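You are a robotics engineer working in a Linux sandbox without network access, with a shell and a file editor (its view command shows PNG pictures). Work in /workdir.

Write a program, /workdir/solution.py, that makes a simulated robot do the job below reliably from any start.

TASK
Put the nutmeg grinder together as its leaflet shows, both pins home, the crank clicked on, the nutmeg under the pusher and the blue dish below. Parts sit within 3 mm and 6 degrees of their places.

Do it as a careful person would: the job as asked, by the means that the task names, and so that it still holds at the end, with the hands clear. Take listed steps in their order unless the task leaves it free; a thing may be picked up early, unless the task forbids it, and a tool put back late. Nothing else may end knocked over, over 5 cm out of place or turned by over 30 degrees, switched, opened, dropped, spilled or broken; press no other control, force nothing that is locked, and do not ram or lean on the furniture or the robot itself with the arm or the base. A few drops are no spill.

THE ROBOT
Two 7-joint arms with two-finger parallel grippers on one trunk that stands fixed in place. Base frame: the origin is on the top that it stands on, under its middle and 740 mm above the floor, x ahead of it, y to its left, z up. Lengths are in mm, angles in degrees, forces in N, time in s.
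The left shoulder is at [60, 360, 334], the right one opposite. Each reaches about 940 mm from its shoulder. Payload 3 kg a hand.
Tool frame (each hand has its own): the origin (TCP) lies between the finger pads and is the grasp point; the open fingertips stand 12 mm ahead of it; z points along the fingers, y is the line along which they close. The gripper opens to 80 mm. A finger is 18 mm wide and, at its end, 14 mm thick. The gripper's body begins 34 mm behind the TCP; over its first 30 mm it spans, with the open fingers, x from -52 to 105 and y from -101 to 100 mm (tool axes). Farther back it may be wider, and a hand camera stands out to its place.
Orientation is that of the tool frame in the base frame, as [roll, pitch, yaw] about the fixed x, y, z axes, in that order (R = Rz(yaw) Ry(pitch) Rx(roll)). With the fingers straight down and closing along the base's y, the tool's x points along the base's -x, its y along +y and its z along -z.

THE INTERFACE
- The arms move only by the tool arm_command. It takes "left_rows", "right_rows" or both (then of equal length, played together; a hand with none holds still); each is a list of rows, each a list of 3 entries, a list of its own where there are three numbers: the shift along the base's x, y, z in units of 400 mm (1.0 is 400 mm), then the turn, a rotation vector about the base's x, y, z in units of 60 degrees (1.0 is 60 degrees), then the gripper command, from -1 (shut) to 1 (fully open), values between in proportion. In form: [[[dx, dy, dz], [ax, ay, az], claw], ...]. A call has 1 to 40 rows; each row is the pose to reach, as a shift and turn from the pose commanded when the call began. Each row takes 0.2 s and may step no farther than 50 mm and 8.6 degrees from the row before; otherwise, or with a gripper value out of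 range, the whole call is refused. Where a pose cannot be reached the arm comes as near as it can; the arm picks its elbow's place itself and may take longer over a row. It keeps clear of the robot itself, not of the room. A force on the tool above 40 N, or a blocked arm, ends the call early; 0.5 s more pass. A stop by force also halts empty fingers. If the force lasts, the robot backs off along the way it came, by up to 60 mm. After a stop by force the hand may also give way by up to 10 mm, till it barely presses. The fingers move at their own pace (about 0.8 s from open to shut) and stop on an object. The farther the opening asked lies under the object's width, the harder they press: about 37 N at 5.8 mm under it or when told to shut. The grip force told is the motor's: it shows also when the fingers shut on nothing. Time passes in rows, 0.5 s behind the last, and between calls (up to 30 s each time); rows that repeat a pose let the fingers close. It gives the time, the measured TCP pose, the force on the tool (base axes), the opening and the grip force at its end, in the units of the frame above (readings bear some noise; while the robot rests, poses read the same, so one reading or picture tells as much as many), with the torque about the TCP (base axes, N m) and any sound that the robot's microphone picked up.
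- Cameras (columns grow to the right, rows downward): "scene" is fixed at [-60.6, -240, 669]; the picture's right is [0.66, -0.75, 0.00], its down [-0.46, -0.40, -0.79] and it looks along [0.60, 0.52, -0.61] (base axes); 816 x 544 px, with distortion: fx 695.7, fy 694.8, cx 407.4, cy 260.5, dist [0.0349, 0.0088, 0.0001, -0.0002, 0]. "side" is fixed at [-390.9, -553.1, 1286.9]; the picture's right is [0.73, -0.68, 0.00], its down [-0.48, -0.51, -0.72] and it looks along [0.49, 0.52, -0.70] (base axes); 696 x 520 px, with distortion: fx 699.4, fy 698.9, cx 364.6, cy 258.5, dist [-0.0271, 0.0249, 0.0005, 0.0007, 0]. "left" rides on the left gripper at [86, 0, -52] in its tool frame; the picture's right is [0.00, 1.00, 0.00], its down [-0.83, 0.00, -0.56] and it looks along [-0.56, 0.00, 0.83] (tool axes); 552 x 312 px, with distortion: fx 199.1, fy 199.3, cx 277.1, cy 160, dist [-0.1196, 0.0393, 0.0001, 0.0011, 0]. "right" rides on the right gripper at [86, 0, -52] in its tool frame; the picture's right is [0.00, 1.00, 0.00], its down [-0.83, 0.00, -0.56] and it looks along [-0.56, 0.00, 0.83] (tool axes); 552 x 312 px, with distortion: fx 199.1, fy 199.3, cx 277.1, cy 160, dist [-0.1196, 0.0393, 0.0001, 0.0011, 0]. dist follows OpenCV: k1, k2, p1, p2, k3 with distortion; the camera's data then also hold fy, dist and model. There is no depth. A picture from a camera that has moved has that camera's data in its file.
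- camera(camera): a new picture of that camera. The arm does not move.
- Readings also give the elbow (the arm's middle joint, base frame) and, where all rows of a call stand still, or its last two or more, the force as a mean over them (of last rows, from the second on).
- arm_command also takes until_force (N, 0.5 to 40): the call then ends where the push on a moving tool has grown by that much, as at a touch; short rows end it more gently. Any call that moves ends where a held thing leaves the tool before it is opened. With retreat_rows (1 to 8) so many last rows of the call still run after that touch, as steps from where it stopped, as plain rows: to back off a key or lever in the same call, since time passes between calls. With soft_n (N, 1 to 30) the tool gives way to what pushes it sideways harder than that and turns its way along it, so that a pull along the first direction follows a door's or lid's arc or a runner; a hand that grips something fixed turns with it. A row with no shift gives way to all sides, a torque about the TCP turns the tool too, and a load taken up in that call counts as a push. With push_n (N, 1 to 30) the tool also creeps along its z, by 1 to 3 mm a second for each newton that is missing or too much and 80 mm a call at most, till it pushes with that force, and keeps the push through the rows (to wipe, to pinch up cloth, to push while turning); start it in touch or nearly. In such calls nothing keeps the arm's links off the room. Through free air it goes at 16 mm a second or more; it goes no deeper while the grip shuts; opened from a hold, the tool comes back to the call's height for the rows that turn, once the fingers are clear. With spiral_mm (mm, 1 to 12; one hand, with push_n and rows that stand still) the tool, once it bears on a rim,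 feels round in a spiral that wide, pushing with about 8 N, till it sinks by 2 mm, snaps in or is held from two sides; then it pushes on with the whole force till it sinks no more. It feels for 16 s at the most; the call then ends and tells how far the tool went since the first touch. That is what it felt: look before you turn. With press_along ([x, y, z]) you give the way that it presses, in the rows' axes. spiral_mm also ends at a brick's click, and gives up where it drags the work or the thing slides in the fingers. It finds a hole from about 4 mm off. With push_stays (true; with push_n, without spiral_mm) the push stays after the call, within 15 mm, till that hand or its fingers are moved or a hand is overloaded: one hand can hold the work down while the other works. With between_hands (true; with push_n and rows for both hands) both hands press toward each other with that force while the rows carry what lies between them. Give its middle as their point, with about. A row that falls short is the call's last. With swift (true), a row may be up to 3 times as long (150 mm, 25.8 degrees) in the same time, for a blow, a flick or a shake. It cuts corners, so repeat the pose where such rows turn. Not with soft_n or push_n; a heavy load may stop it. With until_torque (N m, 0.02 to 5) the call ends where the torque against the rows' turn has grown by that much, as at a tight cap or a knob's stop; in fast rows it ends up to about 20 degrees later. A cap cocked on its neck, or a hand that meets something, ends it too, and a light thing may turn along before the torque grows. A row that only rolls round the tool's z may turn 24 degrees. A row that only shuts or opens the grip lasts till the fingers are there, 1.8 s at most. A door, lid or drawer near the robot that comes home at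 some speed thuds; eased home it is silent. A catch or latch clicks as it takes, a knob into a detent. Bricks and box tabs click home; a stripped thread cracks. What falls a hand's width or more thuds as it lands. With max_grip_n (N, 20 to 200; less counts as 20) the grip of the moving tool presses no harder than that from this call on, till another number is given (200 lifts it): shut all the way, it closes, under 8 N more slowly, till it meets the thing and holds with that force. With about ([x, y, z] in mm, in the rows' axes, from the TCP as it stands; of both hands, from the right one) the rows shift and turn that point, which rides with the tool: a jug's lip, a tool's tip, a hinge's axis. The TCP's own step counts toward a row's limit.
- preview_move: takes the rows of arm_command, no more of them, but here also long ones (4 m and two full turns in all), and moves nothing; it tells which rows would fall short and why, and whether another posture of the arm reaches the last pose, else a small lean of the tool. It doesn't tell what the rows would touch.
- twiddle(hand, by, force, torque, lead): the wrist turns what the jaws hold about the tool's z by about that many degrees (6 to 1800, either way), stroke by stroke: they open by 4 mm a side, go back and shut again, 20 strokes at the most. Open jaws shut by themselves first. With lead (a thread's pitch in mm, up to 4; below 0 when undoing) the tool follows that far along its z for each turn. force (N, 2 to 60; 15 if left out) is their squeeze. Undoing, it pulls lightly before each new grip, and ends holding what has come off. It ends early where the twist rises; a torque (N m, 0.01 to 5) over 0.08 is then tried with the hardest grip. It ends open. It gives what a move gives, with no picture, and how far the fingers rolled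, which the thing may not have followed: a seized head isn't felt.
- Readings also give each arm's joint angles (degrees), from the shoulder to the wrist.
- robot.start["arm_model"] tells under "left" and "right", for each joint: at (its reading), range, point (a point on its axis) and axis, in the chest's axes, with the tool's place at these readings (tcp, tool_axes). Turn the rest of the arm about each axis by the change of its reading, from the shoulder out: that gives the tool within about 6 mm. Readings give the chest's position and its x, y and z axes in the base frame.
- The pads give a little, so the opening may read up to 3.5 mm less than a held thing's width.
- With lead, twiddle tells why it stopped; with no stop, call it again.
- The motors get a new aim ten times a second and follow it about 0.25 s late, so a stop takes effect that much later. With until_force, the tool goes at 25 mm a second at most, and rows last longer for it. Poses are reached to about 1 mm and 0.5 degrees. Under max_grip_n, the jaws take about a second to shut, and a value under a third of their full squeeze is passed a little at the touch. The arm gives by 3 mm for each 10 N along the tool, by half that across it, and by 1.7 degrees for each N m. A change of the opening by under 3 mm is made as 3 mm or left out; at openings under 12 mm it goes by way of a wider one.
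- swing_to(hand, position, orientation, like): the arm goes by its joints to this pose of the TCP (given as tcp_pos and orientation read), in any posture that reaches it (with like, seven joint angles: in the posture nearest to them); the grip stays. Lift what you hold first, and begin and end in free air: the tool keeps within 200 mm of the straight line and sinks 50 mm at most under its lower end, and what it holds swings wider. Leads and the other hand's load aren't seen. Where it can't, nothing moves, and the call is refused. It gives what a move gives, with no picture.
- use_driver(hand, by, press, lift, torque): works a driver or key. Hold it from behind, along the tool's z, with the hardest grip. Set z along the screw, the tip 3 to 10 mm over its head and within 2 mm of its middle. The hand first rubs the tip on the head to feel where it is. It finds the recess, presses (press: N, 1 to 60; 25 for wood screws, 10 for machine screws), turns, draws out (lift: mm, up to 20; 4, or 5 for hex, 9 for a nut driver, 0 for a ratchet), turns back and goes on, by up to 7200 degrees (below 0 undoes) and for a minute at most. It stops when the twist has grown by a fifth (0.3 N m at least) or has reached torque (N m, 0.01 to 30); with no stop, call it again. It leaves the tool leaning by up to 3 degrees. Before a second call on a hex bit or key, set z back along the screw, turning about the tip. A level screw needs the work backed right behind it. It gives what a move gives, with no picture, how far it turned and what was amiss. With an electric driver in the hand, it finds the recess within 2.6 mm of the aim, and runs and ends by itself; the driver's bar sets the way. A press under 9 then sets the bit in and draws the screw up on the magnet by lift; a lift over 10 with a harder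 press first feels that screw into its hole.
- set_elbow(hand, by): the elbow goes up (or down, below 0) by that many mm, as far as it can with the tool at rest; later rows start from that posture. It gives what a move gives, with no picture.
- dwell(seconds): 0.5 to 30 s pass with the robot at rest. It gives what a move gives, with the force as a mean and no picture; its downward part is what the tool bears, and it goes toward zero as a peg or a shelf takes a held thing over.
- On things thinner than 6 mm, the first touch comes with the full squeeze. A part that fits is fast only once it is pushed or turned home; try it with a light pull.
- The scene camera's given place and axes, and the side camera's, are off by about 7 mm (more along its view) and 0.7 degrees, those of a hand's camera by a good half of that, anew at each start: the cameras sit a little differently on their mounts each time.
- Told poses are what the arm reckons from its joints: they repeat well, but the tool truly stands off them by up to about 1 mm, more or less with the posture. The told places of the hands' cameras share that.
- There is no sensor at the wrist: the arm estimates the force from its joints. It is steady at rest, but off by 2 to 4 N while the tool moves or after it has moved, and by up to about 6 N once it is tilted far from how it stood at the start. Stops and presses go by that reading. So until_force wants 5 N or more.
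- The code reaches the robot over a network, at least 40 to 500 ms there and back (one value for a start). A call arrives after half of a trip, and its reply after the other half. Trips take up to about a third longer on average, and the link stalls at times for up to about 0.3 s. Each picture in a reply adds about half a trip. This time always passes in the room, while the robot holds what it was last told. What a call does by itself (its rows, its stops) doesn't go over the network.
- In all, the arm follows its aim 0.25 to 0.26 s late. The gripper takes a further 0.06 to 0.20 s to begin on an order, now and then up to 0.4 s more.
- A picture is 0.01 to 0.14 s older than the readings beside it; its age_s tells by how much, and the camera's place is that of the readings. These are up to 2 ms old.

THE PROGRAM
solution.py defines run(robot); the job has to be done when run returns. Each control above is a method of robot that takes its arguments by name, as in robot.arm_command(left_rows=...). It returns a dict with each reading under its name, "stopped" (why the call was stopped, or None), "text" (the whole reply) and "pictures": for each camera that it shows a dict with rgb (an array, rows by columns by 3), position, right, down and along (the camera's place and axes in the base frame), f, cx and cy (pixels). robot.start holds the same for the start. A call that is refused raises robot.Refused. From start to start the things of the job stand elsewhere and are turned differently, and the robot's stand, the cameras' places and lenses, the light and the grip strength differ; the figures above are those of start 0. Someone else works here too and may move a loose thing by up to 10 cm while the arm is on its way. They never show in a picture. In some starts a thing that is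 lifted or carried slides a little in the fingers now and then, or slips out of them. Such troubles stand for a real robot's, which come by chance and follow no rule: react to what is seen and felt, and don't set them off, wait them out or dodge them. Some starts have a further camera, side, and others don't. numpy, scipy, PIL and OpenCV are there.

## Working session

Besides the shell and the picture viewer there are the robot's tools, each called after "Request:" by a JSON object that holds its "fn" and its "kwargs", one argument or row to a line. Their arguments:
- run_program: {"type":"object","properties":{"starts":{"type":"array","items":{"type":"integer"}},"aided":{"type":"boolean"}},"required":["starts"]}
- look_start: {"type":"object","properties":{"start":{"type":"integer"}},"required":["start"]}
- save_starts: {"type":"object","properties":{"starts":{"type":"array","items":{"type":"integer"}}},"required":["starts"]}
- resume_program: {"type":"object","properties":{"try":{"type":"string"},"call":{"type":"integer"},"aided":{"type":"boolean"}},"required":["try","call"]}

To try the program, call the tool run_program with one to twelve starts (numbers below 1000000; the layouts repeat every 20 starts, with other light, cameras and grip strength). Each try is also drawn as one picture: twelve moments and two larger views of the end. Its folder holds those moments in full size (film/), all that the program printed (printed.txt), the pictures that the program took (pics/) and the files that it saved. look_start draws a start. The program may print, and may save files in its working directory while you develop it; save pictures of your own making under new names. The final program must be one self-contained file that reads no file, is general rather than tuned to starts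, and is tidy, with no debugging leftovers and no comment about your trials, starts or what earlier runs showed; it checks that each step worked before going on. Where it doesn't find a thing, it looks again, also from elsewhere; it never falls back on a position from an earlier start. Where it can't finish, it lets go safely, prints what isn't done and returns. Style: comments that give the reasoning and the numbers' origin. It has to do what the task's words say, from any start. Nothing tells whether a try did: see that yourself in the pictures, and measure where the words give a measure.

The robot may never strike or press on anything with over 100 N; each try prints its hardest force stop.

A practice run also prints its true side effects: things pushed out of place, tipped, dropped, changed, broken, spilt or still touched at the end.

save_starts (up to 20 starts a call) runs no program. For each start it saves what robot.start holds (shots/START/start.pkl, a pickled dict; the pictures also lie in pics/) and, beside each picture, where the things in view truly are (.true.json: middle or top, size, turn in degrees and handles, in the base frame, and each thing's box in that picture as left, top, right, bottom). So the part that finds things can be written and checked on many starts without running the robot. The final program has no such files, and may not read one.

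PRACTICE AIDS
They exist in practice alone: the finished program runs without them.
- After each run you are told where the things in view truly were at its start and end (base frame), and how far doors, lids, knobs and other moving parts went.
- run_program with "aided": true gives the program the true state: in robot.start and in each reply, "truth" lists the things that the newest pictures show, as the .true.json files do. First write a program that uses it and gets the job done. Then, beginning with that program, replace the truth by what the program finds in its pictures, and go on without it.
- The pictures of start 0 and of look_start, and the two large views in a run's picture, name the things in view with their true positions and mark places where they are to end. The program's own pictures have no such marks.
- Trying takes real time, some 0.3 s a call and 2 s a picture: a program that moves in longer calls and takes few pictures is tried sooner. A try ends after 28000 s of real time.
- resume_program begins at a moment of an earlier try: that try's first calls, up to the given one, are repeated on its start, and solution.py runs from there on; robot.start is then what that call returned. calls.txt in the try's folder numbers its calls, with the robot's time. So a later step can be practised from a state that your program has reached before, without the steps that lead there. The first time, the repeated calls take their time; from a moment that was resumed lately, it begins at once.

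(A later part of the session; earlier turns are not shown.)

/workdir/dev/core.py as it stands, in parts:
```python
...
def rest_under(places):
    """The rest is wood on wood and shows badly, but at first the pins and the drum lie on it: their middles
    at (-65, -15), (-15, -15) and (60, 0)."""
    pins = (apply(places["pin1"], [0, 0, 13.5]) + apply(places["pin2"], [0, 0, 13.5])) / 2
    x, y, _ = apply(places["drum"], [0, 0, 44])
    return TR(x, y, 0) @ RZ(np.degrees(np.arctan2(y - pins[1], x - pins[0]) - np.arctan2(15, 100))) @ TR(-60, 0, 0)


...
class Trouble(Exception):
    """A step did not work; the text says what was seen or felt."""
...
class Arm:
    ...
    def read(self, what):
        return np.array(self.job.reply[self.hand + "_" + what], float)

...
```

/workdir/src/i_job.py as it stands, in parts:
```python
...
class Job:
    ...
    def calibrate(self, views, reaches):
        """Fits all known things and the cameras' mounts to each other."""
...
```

```bash
cd /workdir; cat src/i_job.py; cat dev/dbg.py dev/aid.py dev/build.py dev/t9.py dev/why.py dev/off.py dev/d.sh dev/postures.txt
```

```text
# ---------------------------------------------------------------------------
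# The job
# ---------------------------------------------------------------------------

# The table lies in front of the left arm. From 350 mm up, these six camera places (x, y, the hand's
# heading) show all of it twice or more; the differing headings bring out how the camera sits on its hand.
SURVEY = ((250, 170, -20), (440, 150, -90), (620, 170, -170), (620, 350, -180), (440, 350, -110), (260, 360, 0))
TABLE = ((100, -30), (800, 700))
PARKING = {"left": TR(520, 390, 480) @ lean(90, 0), "right": TR(460, -260, 320) @ DOWN}
NEAR = 2.0      # mm before a hole's mouth at which a part is lined up
# Where the mouth is tried if a part lands on its rim; the fits leave about half a mm a side.
PECKS = [(0, 0)] + [(r * np.cos(a), r * np.sin(a)) for r, first in ((0.9, 0), (1.7, 0.5))
                    for a in first + np.pi / 3 * np.array([0, 3, 1, 4, 2, 5])]


class Job:
    def __init__(self, robot):
        self.robot, self.reply = robot, robot.start
        self.places = {}            # the pose of each thing, as last seen
        self.built = ["base"]       # the parts that are on the grinder
        self.arms = self.left, self.right = [Arm(self, hand, PARKING[hand]) for hand in ("left", "right")]
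        self.left.other, self.right.other = self.right, self.left

    def call(self, control, **arguments):
        reply = getattr(self.robot, control)(**arguments)
        if "left_tcp_pos" in reply:     # a picture comes without readings
            self.reply = reply
        dbg_call(self, control, arguments, reply)
        return reply

    # Looking ---------------------------------------------------------------

    def survey(self, aside=0):
        """Pictures of the whole table; `aside` gives other places to look from."""
        self.right.park()
        views = []
        for x, y, heading in SURVEY:
            for height in (350, 400, 450):
                T = lean(heading + 20 * aside, 34)
                T[:3, 3] = np.array([x + 40 * aside, y - 30 * abs(aside), height]) - (T @ CAMERA)[:3, 3]
                if self.left.can_be_at(T):
                    self.left.travel(T, 80)
                    views.append(self.left.look())
                    break
        return views

    def look_at(self, arm, point, heading, slope, reach):
        T = plan_view(arm, self.places, point, heading, slope, reach)
        if T is None:
            return []
        arm.travel(T)
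        return [arm.look()]

    def calibrate(self, views, reaches):
        """Fits all known things and the cameras' mounts to each other."""
        bodies = {name: resting(name, T, 3, 3) for name, T in self.places.items() if name != "leaflet"}
        for mount in {view.mount for view in views}:
            mount.forget()
        fit(list(bodies.values()), views, reaches, learn=True)
        self.places.update({name: body.T for name, body in bodies.items()})
        dbg("cal", [a.mount.fix.round(2) for a in self.arms], {n: round(float(b.score), 2) for n, b in bodies.items()})

    def find_everything(self):
        # The left hand may start over the leaflet, so it first draws back toward the table's front.
        self.right.park()
        self.left.move(shifted(self.left.T, [0, -60, max(0, 310 - self.left.T[2, 3])]))
        views = []
        for aside in (0, 1, -1):
            views += self.survey(aside)
            # Things of a clear colour are found though the camera is unsure; they tell how it sits.
            for names, slack in ((("base", "dish", "chute"), 3.5), (LYING, 1.5)):
                slices = Slices(views, *TABLE, slack)
                for name in names:
                    T = self.places[name] if name in self.places else find(name, slices, self.places, aside != 0)
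                    if T is not None:
                        self.places[name] = T
                if self.places:
                    self.calibrate(views, (6, 3))
            missing = [name for name in LYING if name not in self.places]
            if not missing:
                break
        else:
            raise Trouble("not found: " + ", ".join(missing))
        # Close, slanting pictures tell a camera's shift from its turn; the right camera is measured here too.
        base = self.places["base"][:3, 3] + UP * 20
        for heading in (60, 170):
            views += self.look_at(self.left, base, heading, 55, 170)
        self.calibrate(views, (3,))
        self.left.park()
        for point, heading, slope, reach in ((base - [0, 90, 0], 0, 90, 300), (base, 40, 55, 190), (base, 130, 60, 190)):
            views += self.look_at(self.right, point, heading, slope, reach)
            self.calibrate(views, (12, 6, 3) if reach == 300 else (6, 3))

    def see_grinder(self, views, reach=4):
        """Corrects the place of the grinder as a whole; tells whether it was seen there."""
        base = self.places["base"]
        body = Body([(name, inv(base) @ self.places[name]) for name in self.built], base, (2, 2, 0, 0, 0, 1.5))
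        fit([body], views, (reach, 2), others(self.places, *self.built))
        dbg("  grinder", body.move.round(1), round(body.score, 2), body.points)
        if body.score > 0.3:
            for name in self.built:
                self.places[name] = body.T @ inv(base) @ self.places[name]
        dbg_seen(self, 'base')
        return body.score > 0.3 or body.points < 40

    def see_part(self, name, views, mm, degrees, along=0.0, carries=True):
        """Corrects the pose of a part on the grinder, where the joints' play lets it lean, and of those that
        it carries. `along` is how far it may be from its seat on the way in. Tells how well it was seen."""
        T, way = self.places[name], self.way_in(name)
        middle = pose(apply(T, SHAPES[name].tri.mean((0, 1))), self.places["base"][:3, :3])
        sigma = np.maximum([mm, mm, 0.4], np.abs(way @ middle[:3, :3]) * along)
        body = Body([(name, EYE4)], T, (*sigma, degrees, degrees, degrees), axes=inv(T) @ middle)
        fit([body], views, (2 * max(mm, along) + 1, 2), others(self.places, name))
        dbg("  part", name, body.move.round(1), round(body.score, 2), body.points)
        if body.score > 0.28:
            moved = [name]
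            for other in self.built[1:]:
                if carries and SEATS[other].taker in moved:
                    moved.append(other)
            for other in moved:
                self.places[other] = body.T @ inv(T) @ self.places[other]
        dbg_seen(self, name)
        return body.score if body.points > 20 else None

    def way_in(self, name):
        return self.places[SEATS[name].taker][:3, :3] @ SEATS[name].way

    def see_load(self, arm, view):
        """Corrects how the part lies in the fingers. The hand's own camera hardly tells how far away it is,
        so each fit starts from the pose in which it was taken, and leaves that only where it has slid."""
        arm.check_load()

        def tried(swing, sigma, reaches):
            T = RY(swing) @ arm.taken
            body = Body([(arm.load, EYE4)], T, sigma, inv(T), held=True)
            fit([body], [view], reaches, others(self.places, arm.load))
            return body

        firm = tried(0, (0.5, 0.3, 0.5, 0.5, 0.4, 0.5), (4, 2))
        loose = max((tried(swing, (3, 0.3, 3, 1, 4, 1), (12, 4)) for swing in (0, 10, -10, 20, -20)), key=lambda body: body.score)
        dbg("  load", arm.load, firm.move.round(1), round(firm.score, 2), firm.points, "loose", untwist(loose.T @ inv(arm.taken)).round(1), round(loose.score, 2), arm.width)
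        arm.grip = firm.T
        if loose.score > firm.score + 0.1:
            arm.grip = arm.taken = loose.T
            dbg("  SLID")
        self.places[arm.load] = arm.T @ arm.grip
        dbg_held(arm)

    # Handling --------------------------------------------------------------

    def take(self, plan):
        name, arm = plan.name, plan.arm
        dbg("take", name, arm.hand, round(plan.margin, 1), plan.goal.short, fmt(plan.lying @ plan.grasp), "->", fmt(plan.goal.pose @ plan.grasp))
        arm.other.park()
        arm.travel(plan.lying @ plan.grasp @ TR(0, 0, -BACK), min(plan.width + GAPE, 80))
        view = arm.look()
        body = resting(name, plan.lying, 3, 4)
        fit([body], [view], (14, 5, 2), others(self.places, name))
        dbg("  before", body.move.round(1), round(body.score, 2), body.points)
        if body.score < 0.3 or gap(body.T, plan.lying)[0] > 6:
            raise Trouble(f"the {name} is not where it was")
        self.places[name] = body.T
        T = body.T @ plan.grasp
        arm.settle(T @ TR(0, 0, -BACK))
        if arm.push(T[:3, 2], BACK - 3, 12, 4):
            arm.move(T @ TR(0, 0, -BACK), 10)
            raise Trouble(f"the fingers met something on their way to the {name}")
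        arm.settle(T)
        arm.fingers(0)
        dbg("  grip", arm.width, arm.force().round(1))
        if not -5 < arm.width - plan.width < 3:
            arm.fingers(min(plan.width + GAPE, 80))
            arm.move(T @ TR(0, 0, -BACK), 10)
            raise Trouble(f"the fingers did not get the {name}")
        arm.load, arm.held_width = name, arm.width
        arm.grip = arm.taken = inv(arm.T) @ body.T
        arm.move(shifted(arm.T, UP * LIFT), 5)
        self.see_load(arm, arm.look())

    def let_go(self, arm):
        self.places[arm.load] = arm.T @ arm.grip
        arm.load = None
        arm.fingers(arm.held_width + SLACKEN)
        arm.move(arm.T @ TR(0, 0, -BACK), 8)

    def set_down(self, arm, T):
        """Puts the part in the hand on the table at T."""
        name = arm.load
        arm.travel(shifted(T @ inv(arm.grip), UP * 17))
        self.see_load(arm, arm.look())
        arm.move(shifted(T @ inv(arm.grip), UP * 4), 5)
        arm.settle(shifted(T @ inv(arm.grip), UP * 4))
        # The base weighs 16 N, and the table should have taken most of that before the fingers open.
        arm.push(-UP, 14 if name == "base" else 7, 14 if name == "base" else 6, 1)
        dbg("  down", fmt(arm.T @ arm.grip), arm.force().round(1))
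        self.let_go(arm)
        body = resting(name, T, 3, 4)
        fit([body], [arm.look()], (6, 2), others(self.places, name))
        dbg("  stands", body.move.round(1), round(body.score, 2))
        if body.score < 0.3:
            raise Trouble(f"the {name} is not where it was set down")
        self.places[name] = body.T

    def shift(self, plan):
        self.take(plan)
        self.set_down(plan.arm, plan.goal.pose)

    def line_up(self, plan, before):
        """Holds the part `before` mm short of where it is to be let go, by a picture that shows both it and
        what takes it, so that the errors of arm and camera drop out. Gives the tool's pose at that goal."""
        name, arm, taker = plan.name, plan.arm, SEATS[plan.name].taker
        for _ in range(3):
            view = arm.look()
            self.see_load(arm, view)
            if not self.see_grinder([view]):
                raise Trouble("the grinder is not where it was")
            if taker != "base":
                self.see_part(taker, [view], 0.8, 0.7)
            way = self.way_in(name)
            T = shifted(self.places[taker] @ plan.goal.seat @ inv(arm.grip), -way * plan.goal.short)
            off = gap(arm.T @ arm.grip, shifted(T, -way * before) @ arm.grip)
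            if not arm.can_be_at(T, load=False):
                raise Trouble(f"the {name} has slid too far in the fingers")
            arm.settle(shifted(T, -way * before))
            if off[0] < 2 and off[1] < 1.5:
                break
        return T

    def insert(self, plan):
        """Brings the part in the hand into its seat, as far as the plan says."""
        name, arm, goal = plan.name, plan.arm, plan.goal
        arm.travel(shifted(goal.pose @ inv(arm.grip), entry(goal)))
        self.line_up(plan, goal.length + 8)
        if name == "crank":
            self.back_up(plan)
        T = self.line_up(plan, goal.length + NEAR + 1)
        way = self.way_in(name)
        sides = unit(np.cross(way, [0.3, 0.3, 1] if abs(way[2]) < 0.5 else self.places["base"][:3, 1]))
        sides = np.array([sides, np.cross(way, sides)])

        def left_to_go():
            return (T[:3, 3] - arm.T[:3, 3]) @ way

        # Parts that stand in their seats are pressed on it. Where one only has to be far enough in, a
        # push must stay under the 9 N that tip the grinder.
        beyond = 0 if goal.short or name == "crank" else 3
        start = goal.length + NEAR
        for k, peck in enumerate(PECKS):
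            arm.settle(shifted(T, peck @ sides - way * start))
            touched = arm.push(way, start + beyond, 8 if way[2] < -0.5 else 6)
            dbg("  peck", k, touched, round(left_to_go(), 1), (sides @ (arm.T[:3, 3] - T[:3, 3])).round(1), arm.force().round(1))
            if left_to_go() < (4.5 if name == "crank" else 2.5):
                return
            start = min(left_to_go() + 3, goal.length + NEAR)
            arm.rows([shifted(arm.T, -way * (start - left_to_go()))] * 2)
            if k % 4 == 0 and start > goal.length - 3:
                T = self.line_up(plan, start)
        arm.move(shifted(T, -way * (goal.length + 12)), 4)
        raise Trouble(f"the {name} does not go in")

    def push_home(self, name, short):
        """Pushes a pin or the drum the last of its way with the fingertips."""
        margin, T, opening, arm = max(((*plan_push(arm, name, self.places, short, arm.other.parked), arm)
                                       for arm in self.arms), key=lambda plan: plan[0] + 6 * (plan[3] is self.left))
        if margin <= 0:
            raise Trouble(f"no hand has room to push the {name} home")
        way = self.way_in(name)
        arm.other.park()
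        arm.travel(shifted(T, -way * (short + 25)), opening)
        arm.move(shifted(T, -way * (short + 6)), 5)
        arm.settle(shifted(T, -way * (short + 6)))
        # The tower gives way by up to 6 mm before it pushes back, so the push goes on past the seat, in
        # steps with the force read at rest.
        free = None
        for _ in range(int(short + 15)):
            self.call("arm_command", **arm.step(way))
            free = arm.force() @ way if free is None else free
            dbg("  push", round((arm.T[:3, 3] - T[:3, 3]) @ way, 1), round(free - arm.force() @ way, 1))
            if free - arm.force() @ way > 6:
                break
        self.call("arm_command", **arm.step(-way * 4))
        arm.move(shifted(T, -way * (short + 25)), 4)
        self.places[name] = self.places[SEATS[name].taker] @ SEATS[name].pose
        return arm

    def back_up(self, plan):
        """Sets the other hand's fingertips 2 mm before the drum's rim, since the crank would push it out."""
        helper, way = plan.arm.other, self.way_in("drum")
        margin, T, opening = plan_backstop(plan, self.places)
        if margin <= 0:
            raise Trouble("no hand has room to hold the drum in")
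        helper.travel(shifted(T, -way * 25), opening)
        helper.move(shifted(T, -way * 2), 4)
        helper.settle(shifted(T, -way * 2))

    def click(self, arm):
        """Both hands close in till the crank snaps on, which takes 14 to 18 N."""
        helper, way = arm.other, self.way_in("crank")
        free, clicked, pressed = arm.force() @ way, False, 0
        for _ in range(16):
            reply = self.call("arm_command", **arm.step(way), **helper.step(-way))
            clicked, pressed = "snap" in reply["text"] or "click" in reply["text"], free - arm.force() @ way
            dbg("  click", clicked, round(pressed, 1), round(helper.force() @ way, 1), fmt(inv(self.places["housing"]) @ arm.T @ arm.grip))
            if clicked or pressed > 27 or reply["stopped"]:
                break
        # The arms give by up to 3 mm for 10 N; that is taken back before anything lets go.
        ease = 0.2 * max(pressed, 0) + 0.5
        self.call("arm_command", **arm.step(-way * ease), **helper.step(way * ease))
        helper.move(shifted(helper.T, way * 25), 4)
        return clicked

    def misfit(self, name):
        """How far a part is from its seat: in mm, and in degrees other than about a round part's axis."""
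        seat = self.places[SEATS[name].taker] @ (HANGING if name == "crank" else SEATS[name].pose)
        T = self.places[name]
        slant = np.degrees(np.arccos(np.clip(seat[:3, 2] @ T[:3, 2], -1, 1)))
        return gap(seat, T)[0], slant if name in ("drum", "crank", "dish", "nutmeg") else gap(seat, T)[1]

    def do_step(self, name):
        plan = plan_step(self.arms, name, self.places)
        if plan is None:
            raise Trouble(f"no hand can bring the {name} to its seat")
        arm, seat = plan.arm, SEATS[name]
        self.take(plan)
        self.insert(plan)
        if name == "crank" and not self.click(arm):
            raise Trouble("the crank did not click")
        self.let_go(arm)
        self.built.append(name)
        self.places[name] = self.places[seat.taker] @ (HANGING if name == "crank" else seat.pose)
        if kind(name) in ("pin", "drum"):
            self.places[name] = shifted(self.places[name], -self.way_in(name) * plan.goal.short)
            self.see_tower([arm.look()], name, 3)
            arm = self.push_home(name, plan.goal.short + 2)
        self.see_tower([arm.look()], name, 2)
        dbg("done", name, np.round(self.misfit(name), 1), self.reply["time"])

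    def see_tower(self, views, name, along):
        self.see_grinder(views)
        for part in ("column", "housing"):
            if part in self.built and part != name:
                self.see_part(part, views, 1.5, 1.2)
        return self.see_part(name, views, 1.2, 1.5, along)

    def make_room(self):
        """Turns the base to face the hands, and moves parts that could not be reached when their turn comes."""
        plan = plan_base(self.arms, self.places)
        if plan:
            self.shift(plan)
        for name in SEATS:
            if lack(self.arms, [name], self.places) >= UNDOABLE:
                plan = plan_help(self.arms, name, self.places, list(SEATS))
                if plan:
                    self.shift(plan)

    def work(self):
        self.find_everything()
        dbg_truth(self)
        self.make_room()
        for name in SEATS:
            self.do_step(name)
        for arm in self.arms:
            arm.park()


def run(robot):
    job = Job(robot)
    try:
        job.work()
    except Trouble as trouble:
        print("Not finished:", trouble)
    finally:
        dbg_end(job)
import pickle,time as _time,traceback as _tb
LOG=[];TRUTH={};LAST=[''];OUT=[None]
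def dbg(*a):
    if OUT[0] is None:OUT[0]=open('dbg.txt','w')
    print(*a,flush=True,file=OUT[0])
    if not str(a[0]).startswith(' '):LAST[0]=' '.join(map(str,a[:2]))
def dbg_call(j,control,args,r):
    j.calls=getattr(j,'calls',0)+1
    if r.get('stopped') and 'until_force' not in args:dbg('   stop:',control,r['stopped'])
    for l in r['text'].split('\n'):
        if 'heard' in l or 'short' in l:dbg('   #',j.calls,l[:200])
def dbg_look(a,r):
    TRUTH['now']=r.get('truth')
    p=r['pictures'][a.hand];LOG.append((f"{getattr(a.job,'calls',0)} {LAST[0]}",{k:p[k] for k in('position','right','down','along','f','fy','cx','cy','dist','rgb')},a.T,a.width,dict(a.job.places),a.load,a.grip,a.mount.fix.copy()));dbg(f'  [look {len(LOG)-1} call {a.job.calls} t {a.job.reply["time"]:.0f}]')
def dbg_truth(j):
    dbg('found',{n:(T[:2,3].round().tolist(),round(yaw_of(T))) for n,T in j.places.items()})
def dbg_end(j):
    pickle.dump(LOG,open('log.pkl','wb'));dbg('cpu',round(_time.process_time()))
MID={'pin':(0,0,13.5),'column':(0,0,40),'housing':(-2,0,46.5),'drum':(0,0,44),'chute':(0,0,21),'nutmeg':(0,0,11),'pusher':(0,0,30),'dish':(0,0,12),'base':(0,0,20),'crank':(28,0,-2)}
def true_mid(name,near):
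    key={'drum':'grating','base':'iron'}.get(kind(name),kind(name))
    c=[np.array(t['centre'],float) for t in (TRUTH.get('now') or []) if key in t['name']]
    return min(c,key=lambda p:np.linalg.norm(p-near)) if c else None
def dbg_held(a):
    mine=apply(a.T@a.grip,MID[kind(a.load)]);t=true_mid(a.load,mine)
    if t is not None:dbg('     truth-mine',(t-mine).round(1),'truth in tool',apply(inv(a.T),t).round(1))
def dbg_seen(j,name):
    mine=apply(j.places[name],MID[kind(name)]);t=true_mid(name,mine)
    if t is not None:dbg('     truth-mine',name,(t-mine).round(1))
def truth_places(things):
    out={};pins=[]
    for t in things:
        c=np.array(t['centre']);n=t['name'];y=t['yaw']
        if 'pin' in n:pins.append(TR(*c)@RZ(y)@RX(-90)@TR(0,0,-13.5))
        elif 'grating' in n:out['drum']=TR(*c)@RZ(y-20)@RY(90)@TR(0,0,-44)
        elif 'crank' in n:out['crank']=TR(*c)@RZ(y+180)@RX(90)@TR(-28,0,2)
        elif 'leaflet' in n:out['leaflet']=TR(c[0],c[1],0)@RZ(y)@TR(0,-96.5,0)
        else:
            for k in('base','column','housing','chute','pusher','dish','nutmeg','rest'):
                if k in n:out[k]=TR(c[0],c[1],0)@RZ(y)
    for k,T in zip(('pin1','pin2'),sorted(pins,key=lambda T:T[0,3])):out[k]=T
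    return out
def fmt(T):
    return f"{np.round(T[:3,3],1).tolist()} {np.round(Rotation.from_matrix(T[:3,:3]).as_euler('xyz',degrees=True),1).tolist()}"
def overlay(v,things,z=2):
    im=cv2.resize(v.rgb[:,:,::-1],None,fx=z,fy=z,interpolation=cv2.INTER_CUBIC)
    for i,(sh,T) in enumerate(things):
        P,uv,n=v.outline(sh,T,[t for j,t in enumerate(things) if j!=i])
        for u in (uv+.5)*z-.5:cv2.circle(im,(int(round(u[0])),int(round(u[1]))),1 if z>1 else 0,(0,255,0),-1)
    return im
import sys,glob,os,re
os.chdir('/workdir')
s=''.join(open(p).read() for p in sorted(glob.glob('src/*.py')))
clean=re.sub(r"(?m)^ *dbg\w*\(.*\n","",s).replace("    finally:\n","")
open('dev/core.py','w').write(clean)
if os.environ.get('FINAL'):open('solution.py','w').write(clean)
else:open('solution.py','w').write(s+''.join('\n\n'+open(e).read() for e in ['dev/aid.py','dev/dbg.py']+sys.argv[1:]))
from t5 import *
import time,types
def world(s):
    P=truth_places([t for t in pickle.load(open(C[s][0]+'/truth.pkl','rb')) if t['centre'][0]>100]);P['housing']=P['housing']@TR(2,0,0)
    st=pickle.load(open(f'/workdir/shots/{s}/start.pkl','rb'));job=types.SimpleNamespace(robot=types.SimpleNamespace(start=st),reply=st,places=P)
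    L,R=Arm(job,'left',PARKING['left']),Arm(job,'right',PARKING['right']);L.other,R.other=R,L
    return P,L,R
def desc(p):
    if not p:return 'NONE'
    T=p.goal.pose@p.grasp;t=np.degrees(np.arctan2(-T[2,0],-T[2,2]))
    return "R"*(p.arm.hand=="right")+f"{p.margin:.0f}/t{-t:.0f}"+(f"/s{p.goal.short}" if p.goal.cost else'')
def sim(s,P,L,R):
    t=time.time();A=(L,R);B=plan_base(A,P);o=[f'{s} {time.time()-t:.0f}s base {P["base"][:2,3].round()} {yaw_of(P["base"]):.0f}']
    if B:o.append(f'-> {(B.goal.pose-P["base"])[:2,3].round()} {yaw_of(B.goal.pose):.0f} {desc(B)}');P['base']=B.goal.pose
    for n in SEATS:
        if lack(A,[n],P)>=UNDOABLE:
            t=time.time();p=plan_help(A,n,P,list(SEATS));m=p and p.name;o.append(f'[{n}: {m} {desc(p)} {p and p.goal.pose[:2,3].round()} {time.time()-t:.0f}s]')
            if p:P[m]=p.goal.pose
    for n in SEATS:
        st=built_up_to(n,P);p=plan_step(A,n,st);o.append(n[:4]+' '+desc(p))
    print(' '.join(o),flush=True)
if __name__=='__main__':
  for s in map(int,sys.argv[1:]):sim(s,*world(s))
from t9 import *
import collections
def cause(arm,Ts,width,P,name):
    """least margin and its cause for each choice; Ts list of stacks"""
    n=len(Ts[0]);out=[(99,'')]*n
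    def upd(v,c):
        for i in range(n):
            if v[i]<out[i][0]:out[i]=(v[i],c if isinstance(c,str) else c[i])
    for s,T in enumerate(Ts):
        q,room=arm.chain.solve(T);lim=np.minimum(q-arm.chain.limits[:,0],arm.chain.limits[:,1]-q)
        upd(room-JOINT_ROOM,['noIK' if r<=-99 else f'q{l.argmin()+1}' if l.min()<=r+1e-6 else 'qx' for r,l in zip(room,lim)])
        ok=room>0;H=placed(T,HAND);F=placed(T,finger_balls(width));LK=arm.links(q)
        groups={k:solids_of({k:v}) for k,v in P.items() if k!=name};groups['other']=arm.other.as_solids(arm.other.parked);groups['table']=[]
        if 'leaflet' in groups:groups['wall']=groups['leaflet'][1:];groups['leaflet']=groups['leaflet'][:1]
        for k,S in groups.items():
            tb=k=='table';upd(distance(H,S,table=tb),'H-'+k);upd(4*distance(F,S,table=tb),'F-'+k);upd(np.where(ok,distance(LK,S,table=tb),99),'L-'+k)
        upd(distance(H,arm.pedestals(),table=False),'H-ped')
    return out
def why(arm,name,P,top=4):
    tab=[g for g in GRASPS[kind(name)] if distance(placed(g[0][None],HAND),SHAPES[name].solids,table=False)[0]>0];G=np.array([g[0] for g in tab]);w=max(g[1] for g in tab)
    al=P[name]@np.array(ALIKE.get(kind(name),[EYE4]));T=(al[:,None]@G).reshape(-1,4,4)
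    pick=cause(arm,[T,T@TR(0,0,-BACK),TR(0,0,LIFT)@T],min(w+GAPE,80),P,name);pick=[(m,c) if S[2,2]<-.2 else(-99,'up') for (m,c),S in zip(pick,T)]
    bp=[max(pick[j::len(G)]) for j in range(len(G))]
    put=[max(x) for x in zip(*[cause(arm,[g.pose@G,pose(entry(g))@g.pose@G,g.pose@G@TR(0,0,-BACK)],w+SLACKEN,P,name) for g in goals_for(name,P)])]
    t=lambda j:round(np.degrees(np.arccos(-(P[name]@G[j])[2,2].clip(-1,1))))
    f=lambda x:f'{x[0]:.0f} {x[1]}'
    print(' ',arm.hand,name,P[name][:2,3].round(),'pick:',[(j,t(j),f(bp[j])) for j in sorted(range(len(G)),key=lambda j:-bp[j][0])[:top]])
    print('      put:',[(j,t(j),f(put[j])) for j in sorted(range(len(G)),key=lambda j:-put[j][0])[:top]])
    print('      both:',[(j,t(j),f(bp[j]),f(put[j])) for j in sorted(range(len(G)),key=lambda j:-min(bp[j][0],put[j][0]))[:top]])
if __name__=='__main__':
  for a in sys.argv[1:]:
    s,name=a.split(':')[:2];P,L,R=world(int(s));print(a,'base',P['base'][:2,3].round(),round(yaw_of(P['base'])),'leaflet',P['leaflet'][:2,3].round())
    if a.count(':')>1:x,y,t=map(float,a.split(':')[2].split(','));P['base']=TR(x,y,0)@RZ(t)
    P=built_up_to(name,P)
    for arm in(L,R):
        why(arm,name,P,3)
        if name=='crank':
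            p=plan_move(arm,name,P,goals_for(name,P));print('      backstop',p and plan_backstop(p,P)[0])
# offline job from a logged look
from lg import *
import time
class FakeRobot:
    def __init__(s,n):s.start=pickle.load(open(f'/workdir/shots/{n%20}/start.pkl','rb'))
def rpy(p,o):return pose(p,Rotation.from_euler('xyz',o,degrees=True).as_matrix())
def put(j,arm,T):
    q=arm.chain.solve(T)[0][0];j.reply=dict(j.reply);h=arm.hand
    j.reply[h+'_tcp_pos']=T[:3,3];j.reply[h+'_orientation']=Rotation.from_matrix(T[:3,:3]).as_euler('xyz',degrees=True);j.reply[h+'_joint angles']=q
def job(run,i=-1):
    d=glob.glob('/workdir/runs/%03d_start%s'%(int(run.split('_')[0]),run.split('_')[1]))[0]
    tag,pic,tool,w,places,ld,grip,fix=pickle.load(open(d+'/log.pkl','rb'))[i]
    j=Job(FakeRobot(int(run.split('_')[1])));j.places=dict(places)
    for a in j.arms:put(j,a,a.parking)
    return j,tool,ld,grip
#!/bin/bash
# dev/d.sh RUN_START [from-pattern] [to-pattern]: short log, or the full one between patterns
f=runs/$(printf %03d $((10#${1%_*})))_start${1#*_}/dbg.txt
if [ -z "$2" ]; then grep -v '^cal\|push \|\[look\|  load\|  grinder\|  part\|truth-mine\|^found\|  before\|  grip' $f | cut -c1-170; else sed -n "/$2/,/${3:-^cpu}/p" $f | grep -v '  push ' | cut -c1-170; fi
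    def postures(self, T, q7, branch):
        """Joint readings for tool poses, given joint 7 and which way (1 or -1) the wrist bends.

        Joint 7 fixes the wrist point, whose distance from the shoulder fixes the elbow's bend. The forearm
        stands square to the wrist's bending axis, which leaves it two directions."""
        def dot(u, v):
            return (u * v).sum(-1, keepdims=True)

        a = np.radians(self.sign * q7)[..., None]
        z = T[..., :3, 2] + 0 * a
        x = T[..., :3, 0] * np.cos(a) - T[..., :3, 1] * np.sin(a)
        y = np.cross(z, x)
        w = T[..., :3, 3] - TOOL * z + WRIST * x - self.shoulder
        with np.errstate(invalid="ignore"):
            q4 = (np.arccos((dot(w, w) - LINK_A ** 2 - LINK_B ** 2) / (2 * LINK_A * LINK_B))
                  + np.arctan2(CRANKED, UPPER) + np.arctan2(CRANKED, FORE))
            across = CRANKED * np.cos(q4) - UPPER * np.sin(q4) - CRANKED     # w in the forearm's frame
            along = CRANKED * np.sin(q4) + UPPER * np.cos(q4) + FORE
            q6 = branch[..., None] * np.arccos(along / np.hypot(dot(w, x), dot(w, z))) - np.arctan2(dot(w, x), dot(w, z))
        fore_z = z * np.cos(q6) - x * np.sin(q6)
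        fore_x = (w - along * fore_z) / across
        fore_y = np.cross(fore_z, fore_x)
        q5 = np.arctan2(dot(np.cross(fore_y, y), fore_z), dot(fore_y, y))
        upper = fore_z * np.cos(q4) - fore_x * np.sin(q4)
        # The upper arm may count as leaning forward or back; the way with less roll in joint 3 is taken.
        side = unit(np.cross(UP, upper))
        forward = np.where(dot(side, fore_y) < 0, -1, 1)
        side = side * forward
        q1, q2 = np.arctan2(-side[..., :1], side[..., 1:2]), forward * np.arccos(np.clip(upper[..., 2:], -1, 1))
        q3 = np.arctan2(dot(np.cross(side, fore_y), upper), dot(side, fore_y))
        q = np.degrees(np.concatenate([q1, q2, q3, q4, q5, q6, a + 0 * q1], -1))
        q[..., 5] = wrap(q[..., 5] - 70) + 70
        return q * [self.sign, 1, self.sign, 1, self.sign, 1, self.sign]
```

```bash
cd /workdir; python3 - <<'E'
import re
p='src/i_job.py';s=open(p).read()
s=s.replace("""        self.built = ["base"]       # the parts that are on the grinder
""","""        self.built = ["base"]       # the parts that are on the grinder
        self.lost = set()           # things that are no longer where they were last seen
""")
s=s.replace("""            raise Trouble("not found: " + ", ".join(missing))
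""","""            raise Trouble("not found: " + ", ".join(missing))
        self.places["rest"] = rest_under(self.places)
        self.calibrate(views, (3,))
""")
s=s.replace("""        if loose.score > firm.score + 0.1:
""","""        if firm.score < 0.3 and loose.score > firm.score + 0.15:
""")
open(p,'w').write(s)
E
python3 dev/build.py; python3 -c "import solution"; cd dev; export OMP_NUM_THREADS=1 OPENBLAS_NUM_THREADS=1; time python3 t9.py 2 4 5 7
```

```text
2 6s base [365. 346.] 139 -> [  0. -20.] 0 3/t20 colu 8/t60 pin1 6/t50 hous R8/t10 pin2 6/t55/s8 drum 8/t35 cran R4/t-10 chut 8/t20 nutm R8/t-0 push 8/t20 dish 1/t-30
4 2s base [396. 313.] -4 colu 8/t40 pin1 6/t50 hous R8/t25 pin2 6/t55/s8 drum 8/t35 cran R6/t-0 chut 8/t15 nutm R8/t-0 push 8/t10 dish 1/t-30
5 13s base [465. 355.] 2 -> [-20.  20.] 17 8/t15 colu R7/t-20 pin1 4/t40 hous 8/t30 pin2 6/t55/s8 drum 8/t35 cran R8/t5 chut 5/t55 nutm 6/t5 push 8/t5 dish 1/t-30
7 22s base [425. 376.] -10 -> [40.  0.] 15 2/t20 [pin1: pusher 8/t5 [580. 315.] 19s] colu 8/t40 pin1 3/t40 hous 8/t55 pin2 4/t55 drum 8/t35 cran R8/t15 chut 8/t40 nutm 3/t10 push 8/t5 dish 1/t-30
real	1m16.671s
user	1m16.523s
sys	0m0.088s
```

Request:
{"fn": "run_program", "kwargs": {
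  "starts": [4,2,5],
  "aided": true
}}

```text
start 4: the program ran to its end; ended at 232 s after 134 calls; force stops 0; side effects: none; picture: runs/033_start4/film.png
truly, at the start (base frame, mm): iron grinder base middle [396.0, 313.0, 20.0], turned -4.0 degrees; square column middle [265.0, 282.0, 40.0], turned 33.0 degrees; lock pin middle [427.0, 154.0, 19.0], turned 1.0 degrees; grinder housing middle [192.0, 266.0, 47.0], turned -170.0 degrees; lock pin middle [477.0, 155.0, 19.0], turned 1.0 degrees; grating drum middle [552.0, 170.0, 39.0], turned -159.0 degrees; feed chute middle [526.0, 295.0, 21.0], turned 55.0 degrees; round nutmeg middle [238.0, 149.0, 11.0], turned 119.0 degrees; wooden pusher middle [598.0, 317.0, 30.0], turned -32.0 degrees; blue catch dish middle [682.0, 348.0, 12.0], turned 124.0 degrees; red grinder crank middle [294.0, 184.0, 14.0], turned -87.0 degrees; drum rest middle [492.0, 169.0, 11.0], turned 1.0 degrees; grinder leaflet middle [445.0, 554.0, 133.0], turned 0.0 degrees
truly, at the end (base frame, mm): iron grinder base middle [396.0, 313.0, 20.0], turned -4.0 degrees; square column middle [363.0, 315.0, 56.0], turned -4.0 degrees; lock pin middle [427.0, 154.0, 19.0], turned 1.0 degrees; grinder housing middle [261.0, 272.0, 47.0], turned -167.0 degrees; lock pin middle [362.0, 307.0, 29.0], turned -4.0 degrees; grating drum middle [552.0, 170.0, 39.0], turned -156.0 degrees; feed chute middle [526.0, 295.0, 21.0], turned 55.0 degrees; round nutmeg middle [238.0, 149.0, 11.0], turned 119.0 degrees; wooden pusher middle [598.0, 317.0, 30.0], turned -32.0 degrees; blue catch dish middle [682.0, 348.0, 12.0], turned 124.0 degrees; red grinder crank middle [294.0, 184.0, 14.0], turned -87.0 degrees; drum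 rest middle [492.0, 169.0, 11.0], turned 1.0 degrees; grinder leaflet middle [445.0, 554.0, 133.0], turned 0.0 degrees; black dome cap middle [-132.0, 110.0, 9.0], turned 90.0 degrees
Not finished: the housing is not where it was

start 2: the program ran to its end; ended at 563 s after 357 calls; force stops 0; side effects: grater crank is still touched; picture: runs/033_start2/film.png
truly, at the start (base frame, mm): iron grinder base middle [365.0, 346.0, 20.0], turned 139.0 degrees; square column middle [198.0, 375.0, 40.0], turned -179.0 degrees; lock pin middle [412.0, 158.0, 19.0], turned 2.0 degrees; grinder housing middle [173.0, 231.0, 47.0], turned -96.0 degrees; lock pin middle [462.0, 159.0, 19.0], turned 2.0 degrees; grating drum middle [537.0, 176.0, 39.0], turned -158.0 degrees; feed chute middle [638.0, 117.0, 21.0], turned -89.0 degrees; round nutmeg middle [170.0, 134.0, 11.0], turned 114.0 degrees; wooden pusher middle [689.0, 405.0, 30.0], turned -67.0 degrees; blue catch dish middle [618.0, 364.0, 12.0], turned -168.0 degrees; red grinder crank middle [263.0, 152.0, 14.0], turned -89.0 degrees; grinder leaflet middle [452.0, 560.0, 133.0], turned 0.0 degrees; drum rest middle [477.0, 174.0, 11.0], turned 2.0 degrees
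truly, at the end (base frame, mm): iron grinder base middle [367.0, 327.0, 20.0], turned 0.0 degrees; square column middle [333.0, 327.0, 56.0], turned -180.0 degrees; lock pin middle [333.0, 318.0, 83.0], turned -1.0 degrees; grinder housing middle [331.0, 327.0, 119.0], turned 0.0 degrees; lock pin middle [333.0, 317.0, 29.0], turned 0.0 degrees; grating drum middle [330.0, 327.0, 124.0], turned -78.0 degrees; feed chute middle [638.0, 117.0, 21.0], turned -89.0 degrees; round nutmeg middle [170.0, 134.0, 11.0], turned 114.0 degrees; wooden pusher middle [689.0, 405.0, 30.0], turned -67.0 degrees; blue catch dish middle [618.0, 364.0, 12.0], turned -168.0 degrees; red grinder crank middle [253.0, 354.0, 125.0], turned -89.0 degrees; grinder leaflet middle [452.0, 560.0, 133.0], turned 0.0 degrees; drum rest middle [477.0, 175.0, 11.0], turned 2.0 degrees
Not finished: the left arm did not get where it was sent (stopped in row 9 (left hand): the arm was blocked (arm near the other arm); the commanded pose is now the measured one)

start 5: the program ran to its end; ended at 575 s after 394 calls; force stops 0; side effects: grater crank is still touched; picture: runs/033_start5/film.png
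truly, at the start (base frame, mm): iron grinder base middle [465.0, 355.0, 20.0], turned 2.0 degrees; square column middle [209.0, 343.0, 40.0], turned 177.0 degrees; lock pin middle [382.0, 156.0, 19.0], turned -2.0 degrees; grinder housing middle [313.0, 404.0, 47.0], turned -64.0 degrees; lock pin middle [432.0, 155.0, 19.0], turned -2.0 degrees; grating drum middle [507.0, 167.0, 39.0], turned -161.0 degrees; feed chute middle [325.0, 322.0, 21.0], turned 75.0 degrees; round nutmeg middle [532.0, 270.0, 11.0], turned 108.0 degrees; wooden pusher middle [588.0, 416.0, 30.0], turned -3.0 degrees; blue catch dish middle [625.0, 311.0, 12.0], turned -129.0 degrees; red grinder crank middle [246.0, 227.0, 14.0], turned -91.0 degrees; grinder leaflet middle [398.0, 576.0, 133.0], turned 2.0 degrees; drum rest middle [447.0, 169.0, 11.0], turned -2.0 degrees
truly, at the end (base frame, mm): iron grinder base middle [444.0, 374.0, 20.0], turned 17.0 degrees; square column middle [412.0, 363.0, 57.0], turned 17.0 degrees; lock pin middle [414.0, 355.0, 30.0], turned 16.0 degrees; grinder housing middle [412.0, 360.0, 119.0], turned 16.0 degrees; lock pin middle [416.0, 354.0, 83.0], turned 17.0 degrees; grating drum middle [413.0, 359.0, 125.0], turned -81.0 degrees; feed chute middle [325.0, 322.0, 21.0], turned 75.0 degrees; round nutmeg middle [532.0, 270.0, 11.0], turned 108.0 degrees; wooden pusher middle [588.0, 416.0, 30.0], turned -3.0 degrees; blue catch dish middle [625.0, 311.0, 12.0], turned -129.0 degrees; red grinder crank middle [357.0, 375.0, 125.0], turned -80.0 degrees; grinder leaflet middle [398.0, 576.0, 133.0], turned 2.0 degrees; drum rest middle [447.0, 169.0, 11.0], turned -2.0 degrees
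Not finished: the crank did not click
```

```bash
cd /workdir; dev/d.sh 33_2 'take crank'; echo ------; dev/d.sh 33_5 'take crank'; echo -----; dev/d.sh 33_4 'take housing'
```

```text
take crank right 4.6 0 [252.5, 180.7, 17.4] [-180.0, 10.0, 0.7] -> [267.5, 383.3, 127.4] [179.6, 10.0, 0.1]
  [look 53 call 340 t 538]
  before [-0.9 -0.7  0.   0.  -0.   0.2] 0.49 192
  grip 26.6 [ 3.   0.6 -0.2]
  [look 54 call 349 t 549]
  load crank [ 0.   0.1 -0.1  0.1 -0.   0. ] 0.43 181 loose [ 0.1  0.1 -0.2  0.3  0.2  0.1] 0.43 26.6
     truth-mine [ 0.3 -0.2 -0.3] truth in tool [12.9 27.5  1.2]
   way right 8 36
  [look 55 call 351 t 555]
  load crank [-0.   0.2 -0.2 -0.1 -0.1  0.2] 0.42 177 loose [ 0.   0.2 -0.3 -0.7 -1.2  0.3] 0.46 26.6
     truth-mine [ 0.3 -0.5 -0.8] truth in tool [12.8 27.8  1.5]
  grinder [-1.1 -0.8  0.   0.   0.  -0.1] 0.37 138
     truth-mine base [ 0.5 -0.1 -0. ]
  part housing [ 0.1 -0.5  0.1  0.6 -0.1  0.2] 0.49 53
     truth-mine housing [1.1 0.2 0.9]
  [look 56 call 354 t 558]
  load crank [ 0.1  0.2 -0.3 -0.1 -0.1  0. ] 0.45 154 loose [ 0.1  0.1 -0.5 -0.4 -0.9  0.3] 0.48 26.6
     truth-mine [-0.4 -1.1 -0.1] truth in tool [12.1 28.4  0.8]
  grinder [ 0.3  0.   0.   0.   0.  -0. ] 0.47 143
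     truth-mine base [ 0.2 -0.1 -0. ]
  part housing [ 0.  -0.  -0.   0.2 -0.2  0.2] 0.56 63
     truth-mine housing [0.8 0.2 0.9]
   stop: arm_command stopped in row 9 (left hand): the arm was blocked (arm near the other arm); the commanded pose is now the measured one
cpu 36
------
take crank right 8.0 0 [234.2, 255.6, 17.5] [-180.0, -5.0, -0.9] -> [331.7, 398.7, 128.1] [179.8, -4.7, 17.1]
  [look 53 call 346 t 516]
  before [-0.4 -0.9  0.  -0.   0.   0.1] 0.52 198
  grip 26.7 [ 0.9 -0.   0. ]
  [look 54 call 355 t 527]
  load crank [ 0.2  0.2 -0.1 -0.1 -0.  -0.1] 0.39 182 loose [ 0.6  0.1 -0.4 -0.  -0.5 -0. ] 0.41 26.7
     truth-mine [ 0.4  0.2 -0.1] truth in tool [12.5 27.5  4.6]
   way right 8 25
  [look 55 call 357 t 530]
  load crank [ 0.1  0.2 -0.1 -0.  -0.  -0.1] 0.39 182 loose [ 0.1  0.2 -0.1 -0.1 -0.1  0. ] 0.37 26.7
     truth-mine [ 0.2 -0.2 -0.6] truth in tool [12.2 28.1  5. ]
  grinder [-0.7 -0.9 -0.  -0.   0.  -0.6] 0.42 266
     truth-mine base [ 0.6 -0.2  0. ]
  part housing [ 0.1 -0.5  0.   0.2  0.   0.2] 0.46 100
     truth-mine housing [0.  0.7 0.8]
  [look 56 call 360 t 532]
  load crank [ 0.1  0.1 -0.  -0.3  0.   0.2] 0.41 178 loose [ 0.4  0.1 -0.2 -0.5 -0.7  0.4] 0.41 26.7
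     truth-mine [ 0.7 -0.2  0.3] truth in tool [12.6 28.2  4.1]
  grinder [ 0.  -0.2 -0.   0.   0.  -0.1] 0.4 279
     truth-mine base [ 0.5 -0.   0. ]
  part housing [ 0.1 -0.   0.1  0.4 -0.1  0.1] 0.48 104
     truth-mine housing [-0.1  0.8  0.6]
  [look 57 call 368 t 543]
  load crank [ 0.1  0.1  0.1 -0.2 -0.   0.1] 0.42 176 loose [ 0.4  0.1  0.  -0.3 -0.6  0.2] 0.42 26.7
     truth-mine [ 0.4 -0.4 -0.2] truth in tool [12.2 28.1  4.8]
  grinder [ 0.   0.3 -0.  -0.  -0.   0.1] 0.41 271
     truth-mine base [ 0.6 -0.3  0. ]
  part housing [ 0.1 -0.  -0.  -0.  -0.1 -0. ] 0.5 101
     truth-mine housing [-0.2  0.6  0.7]
  [look 58 call 371 t 546]
  load crank [ 0.1  0.1 -0.1 -0.1 -0.  -0.1] 0.43 158 loose [ 0.5  0.  -0.6 -0.1 -0.7  0. ] 0.45 26.7
     truth-mine [-0.  -0.   0.4] truth in tool [12.1 27.6  4. ]
  grinder [-0.2  0.   0.  -0.   0.   0.1] 0.5 293
     truth-mine base [ 0.7 -0.3  0. ]
  part housing [ 0.   0.   0.1  0.  -0.1 -0.1] 0.53 120
     truth-mine housing [-0.1  0.6  0.6]
  peck 0 False 0.6 [-0.2 -0. ] [-1.3 -1.9  1.4]
  click False 1.8 3.8 [-52.6, -0.1, 52.7] [90.2, -0.0, 89.5]
  click False 2.5 3.8 [-52.5, 0.6, 52.5] [90.2, 0.1, 89.5]
  click False 3.3 5.1 [-52.4, 0.7, 52.5] [90.3, 0.1, 89.5]
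  click False 5.6 6.2 [-51.7, 1.1, 52.2] [90.3, -0.0, 89.4]
  click False 6.4 7.7 [-50.8, 1.7, 52.4] [90.4, -0.0, 89.3]
  click False 5.4 8.0 [-50.5, 1.8, 52.3] [90.3, -0.0, 89.3]
  click False 6.0 9.2 [-49.8, 1.8, 52.2] [90.4, -0.1, 89.4]
  click False 8.2 9.5 [-49.4, 2.4, 51.8] [90.4, -0.0, 89.4]
  click False 9.5 11.5 [-48.9, 2.3, 51.7] [90.4, -0.0, 89.4]
  click False 9.9 13.0 [-48.6, 2.6, 51.3] [90.5, -0.0, 89.4]
  click False 13.1 14.3 [-48.5, 3.4, 50.9] [90.6, -0.1, 89.2]
  click False 13.6 15.8 [-48.4, 3.6, 50.9] [90.7, -0.1, 89.2]
  click False 14.9 17.7 [-47.9, 4.0, 50.8] [90.7, -0.1, 89.2]
  click False 17.9 20.6 [-47.7, 4.2, 50.6] [90.7, -0.0, 89.1]
  click False 20.1 21.3 [-47.7, 4.3, 50.4] [90.8, -0.0, 89.1]
  click False 23.2 25.3 [-47.2, 5.1, 50.3] [90.8, 0.1, 88.9]
cpu 42
-----
take housing right 7.7 0 [189.9, 265.7, 86.0] [180.0, -20.0, -169.3] -> [364.5, 314.7, 158.4] [-179.7, -19.7, -3.8]
   elbow right [-19.   2.  23.   1. -17.  -3.  10.] 230.8
   elbow right [-8.  0. 10.  0. -7. -2.  4.] 232.0
  [look 26 call 134 t 232]
  before [-11.4  -0.3   0.   -0.    0.    1.1] 0.16 303
cpu 24
```

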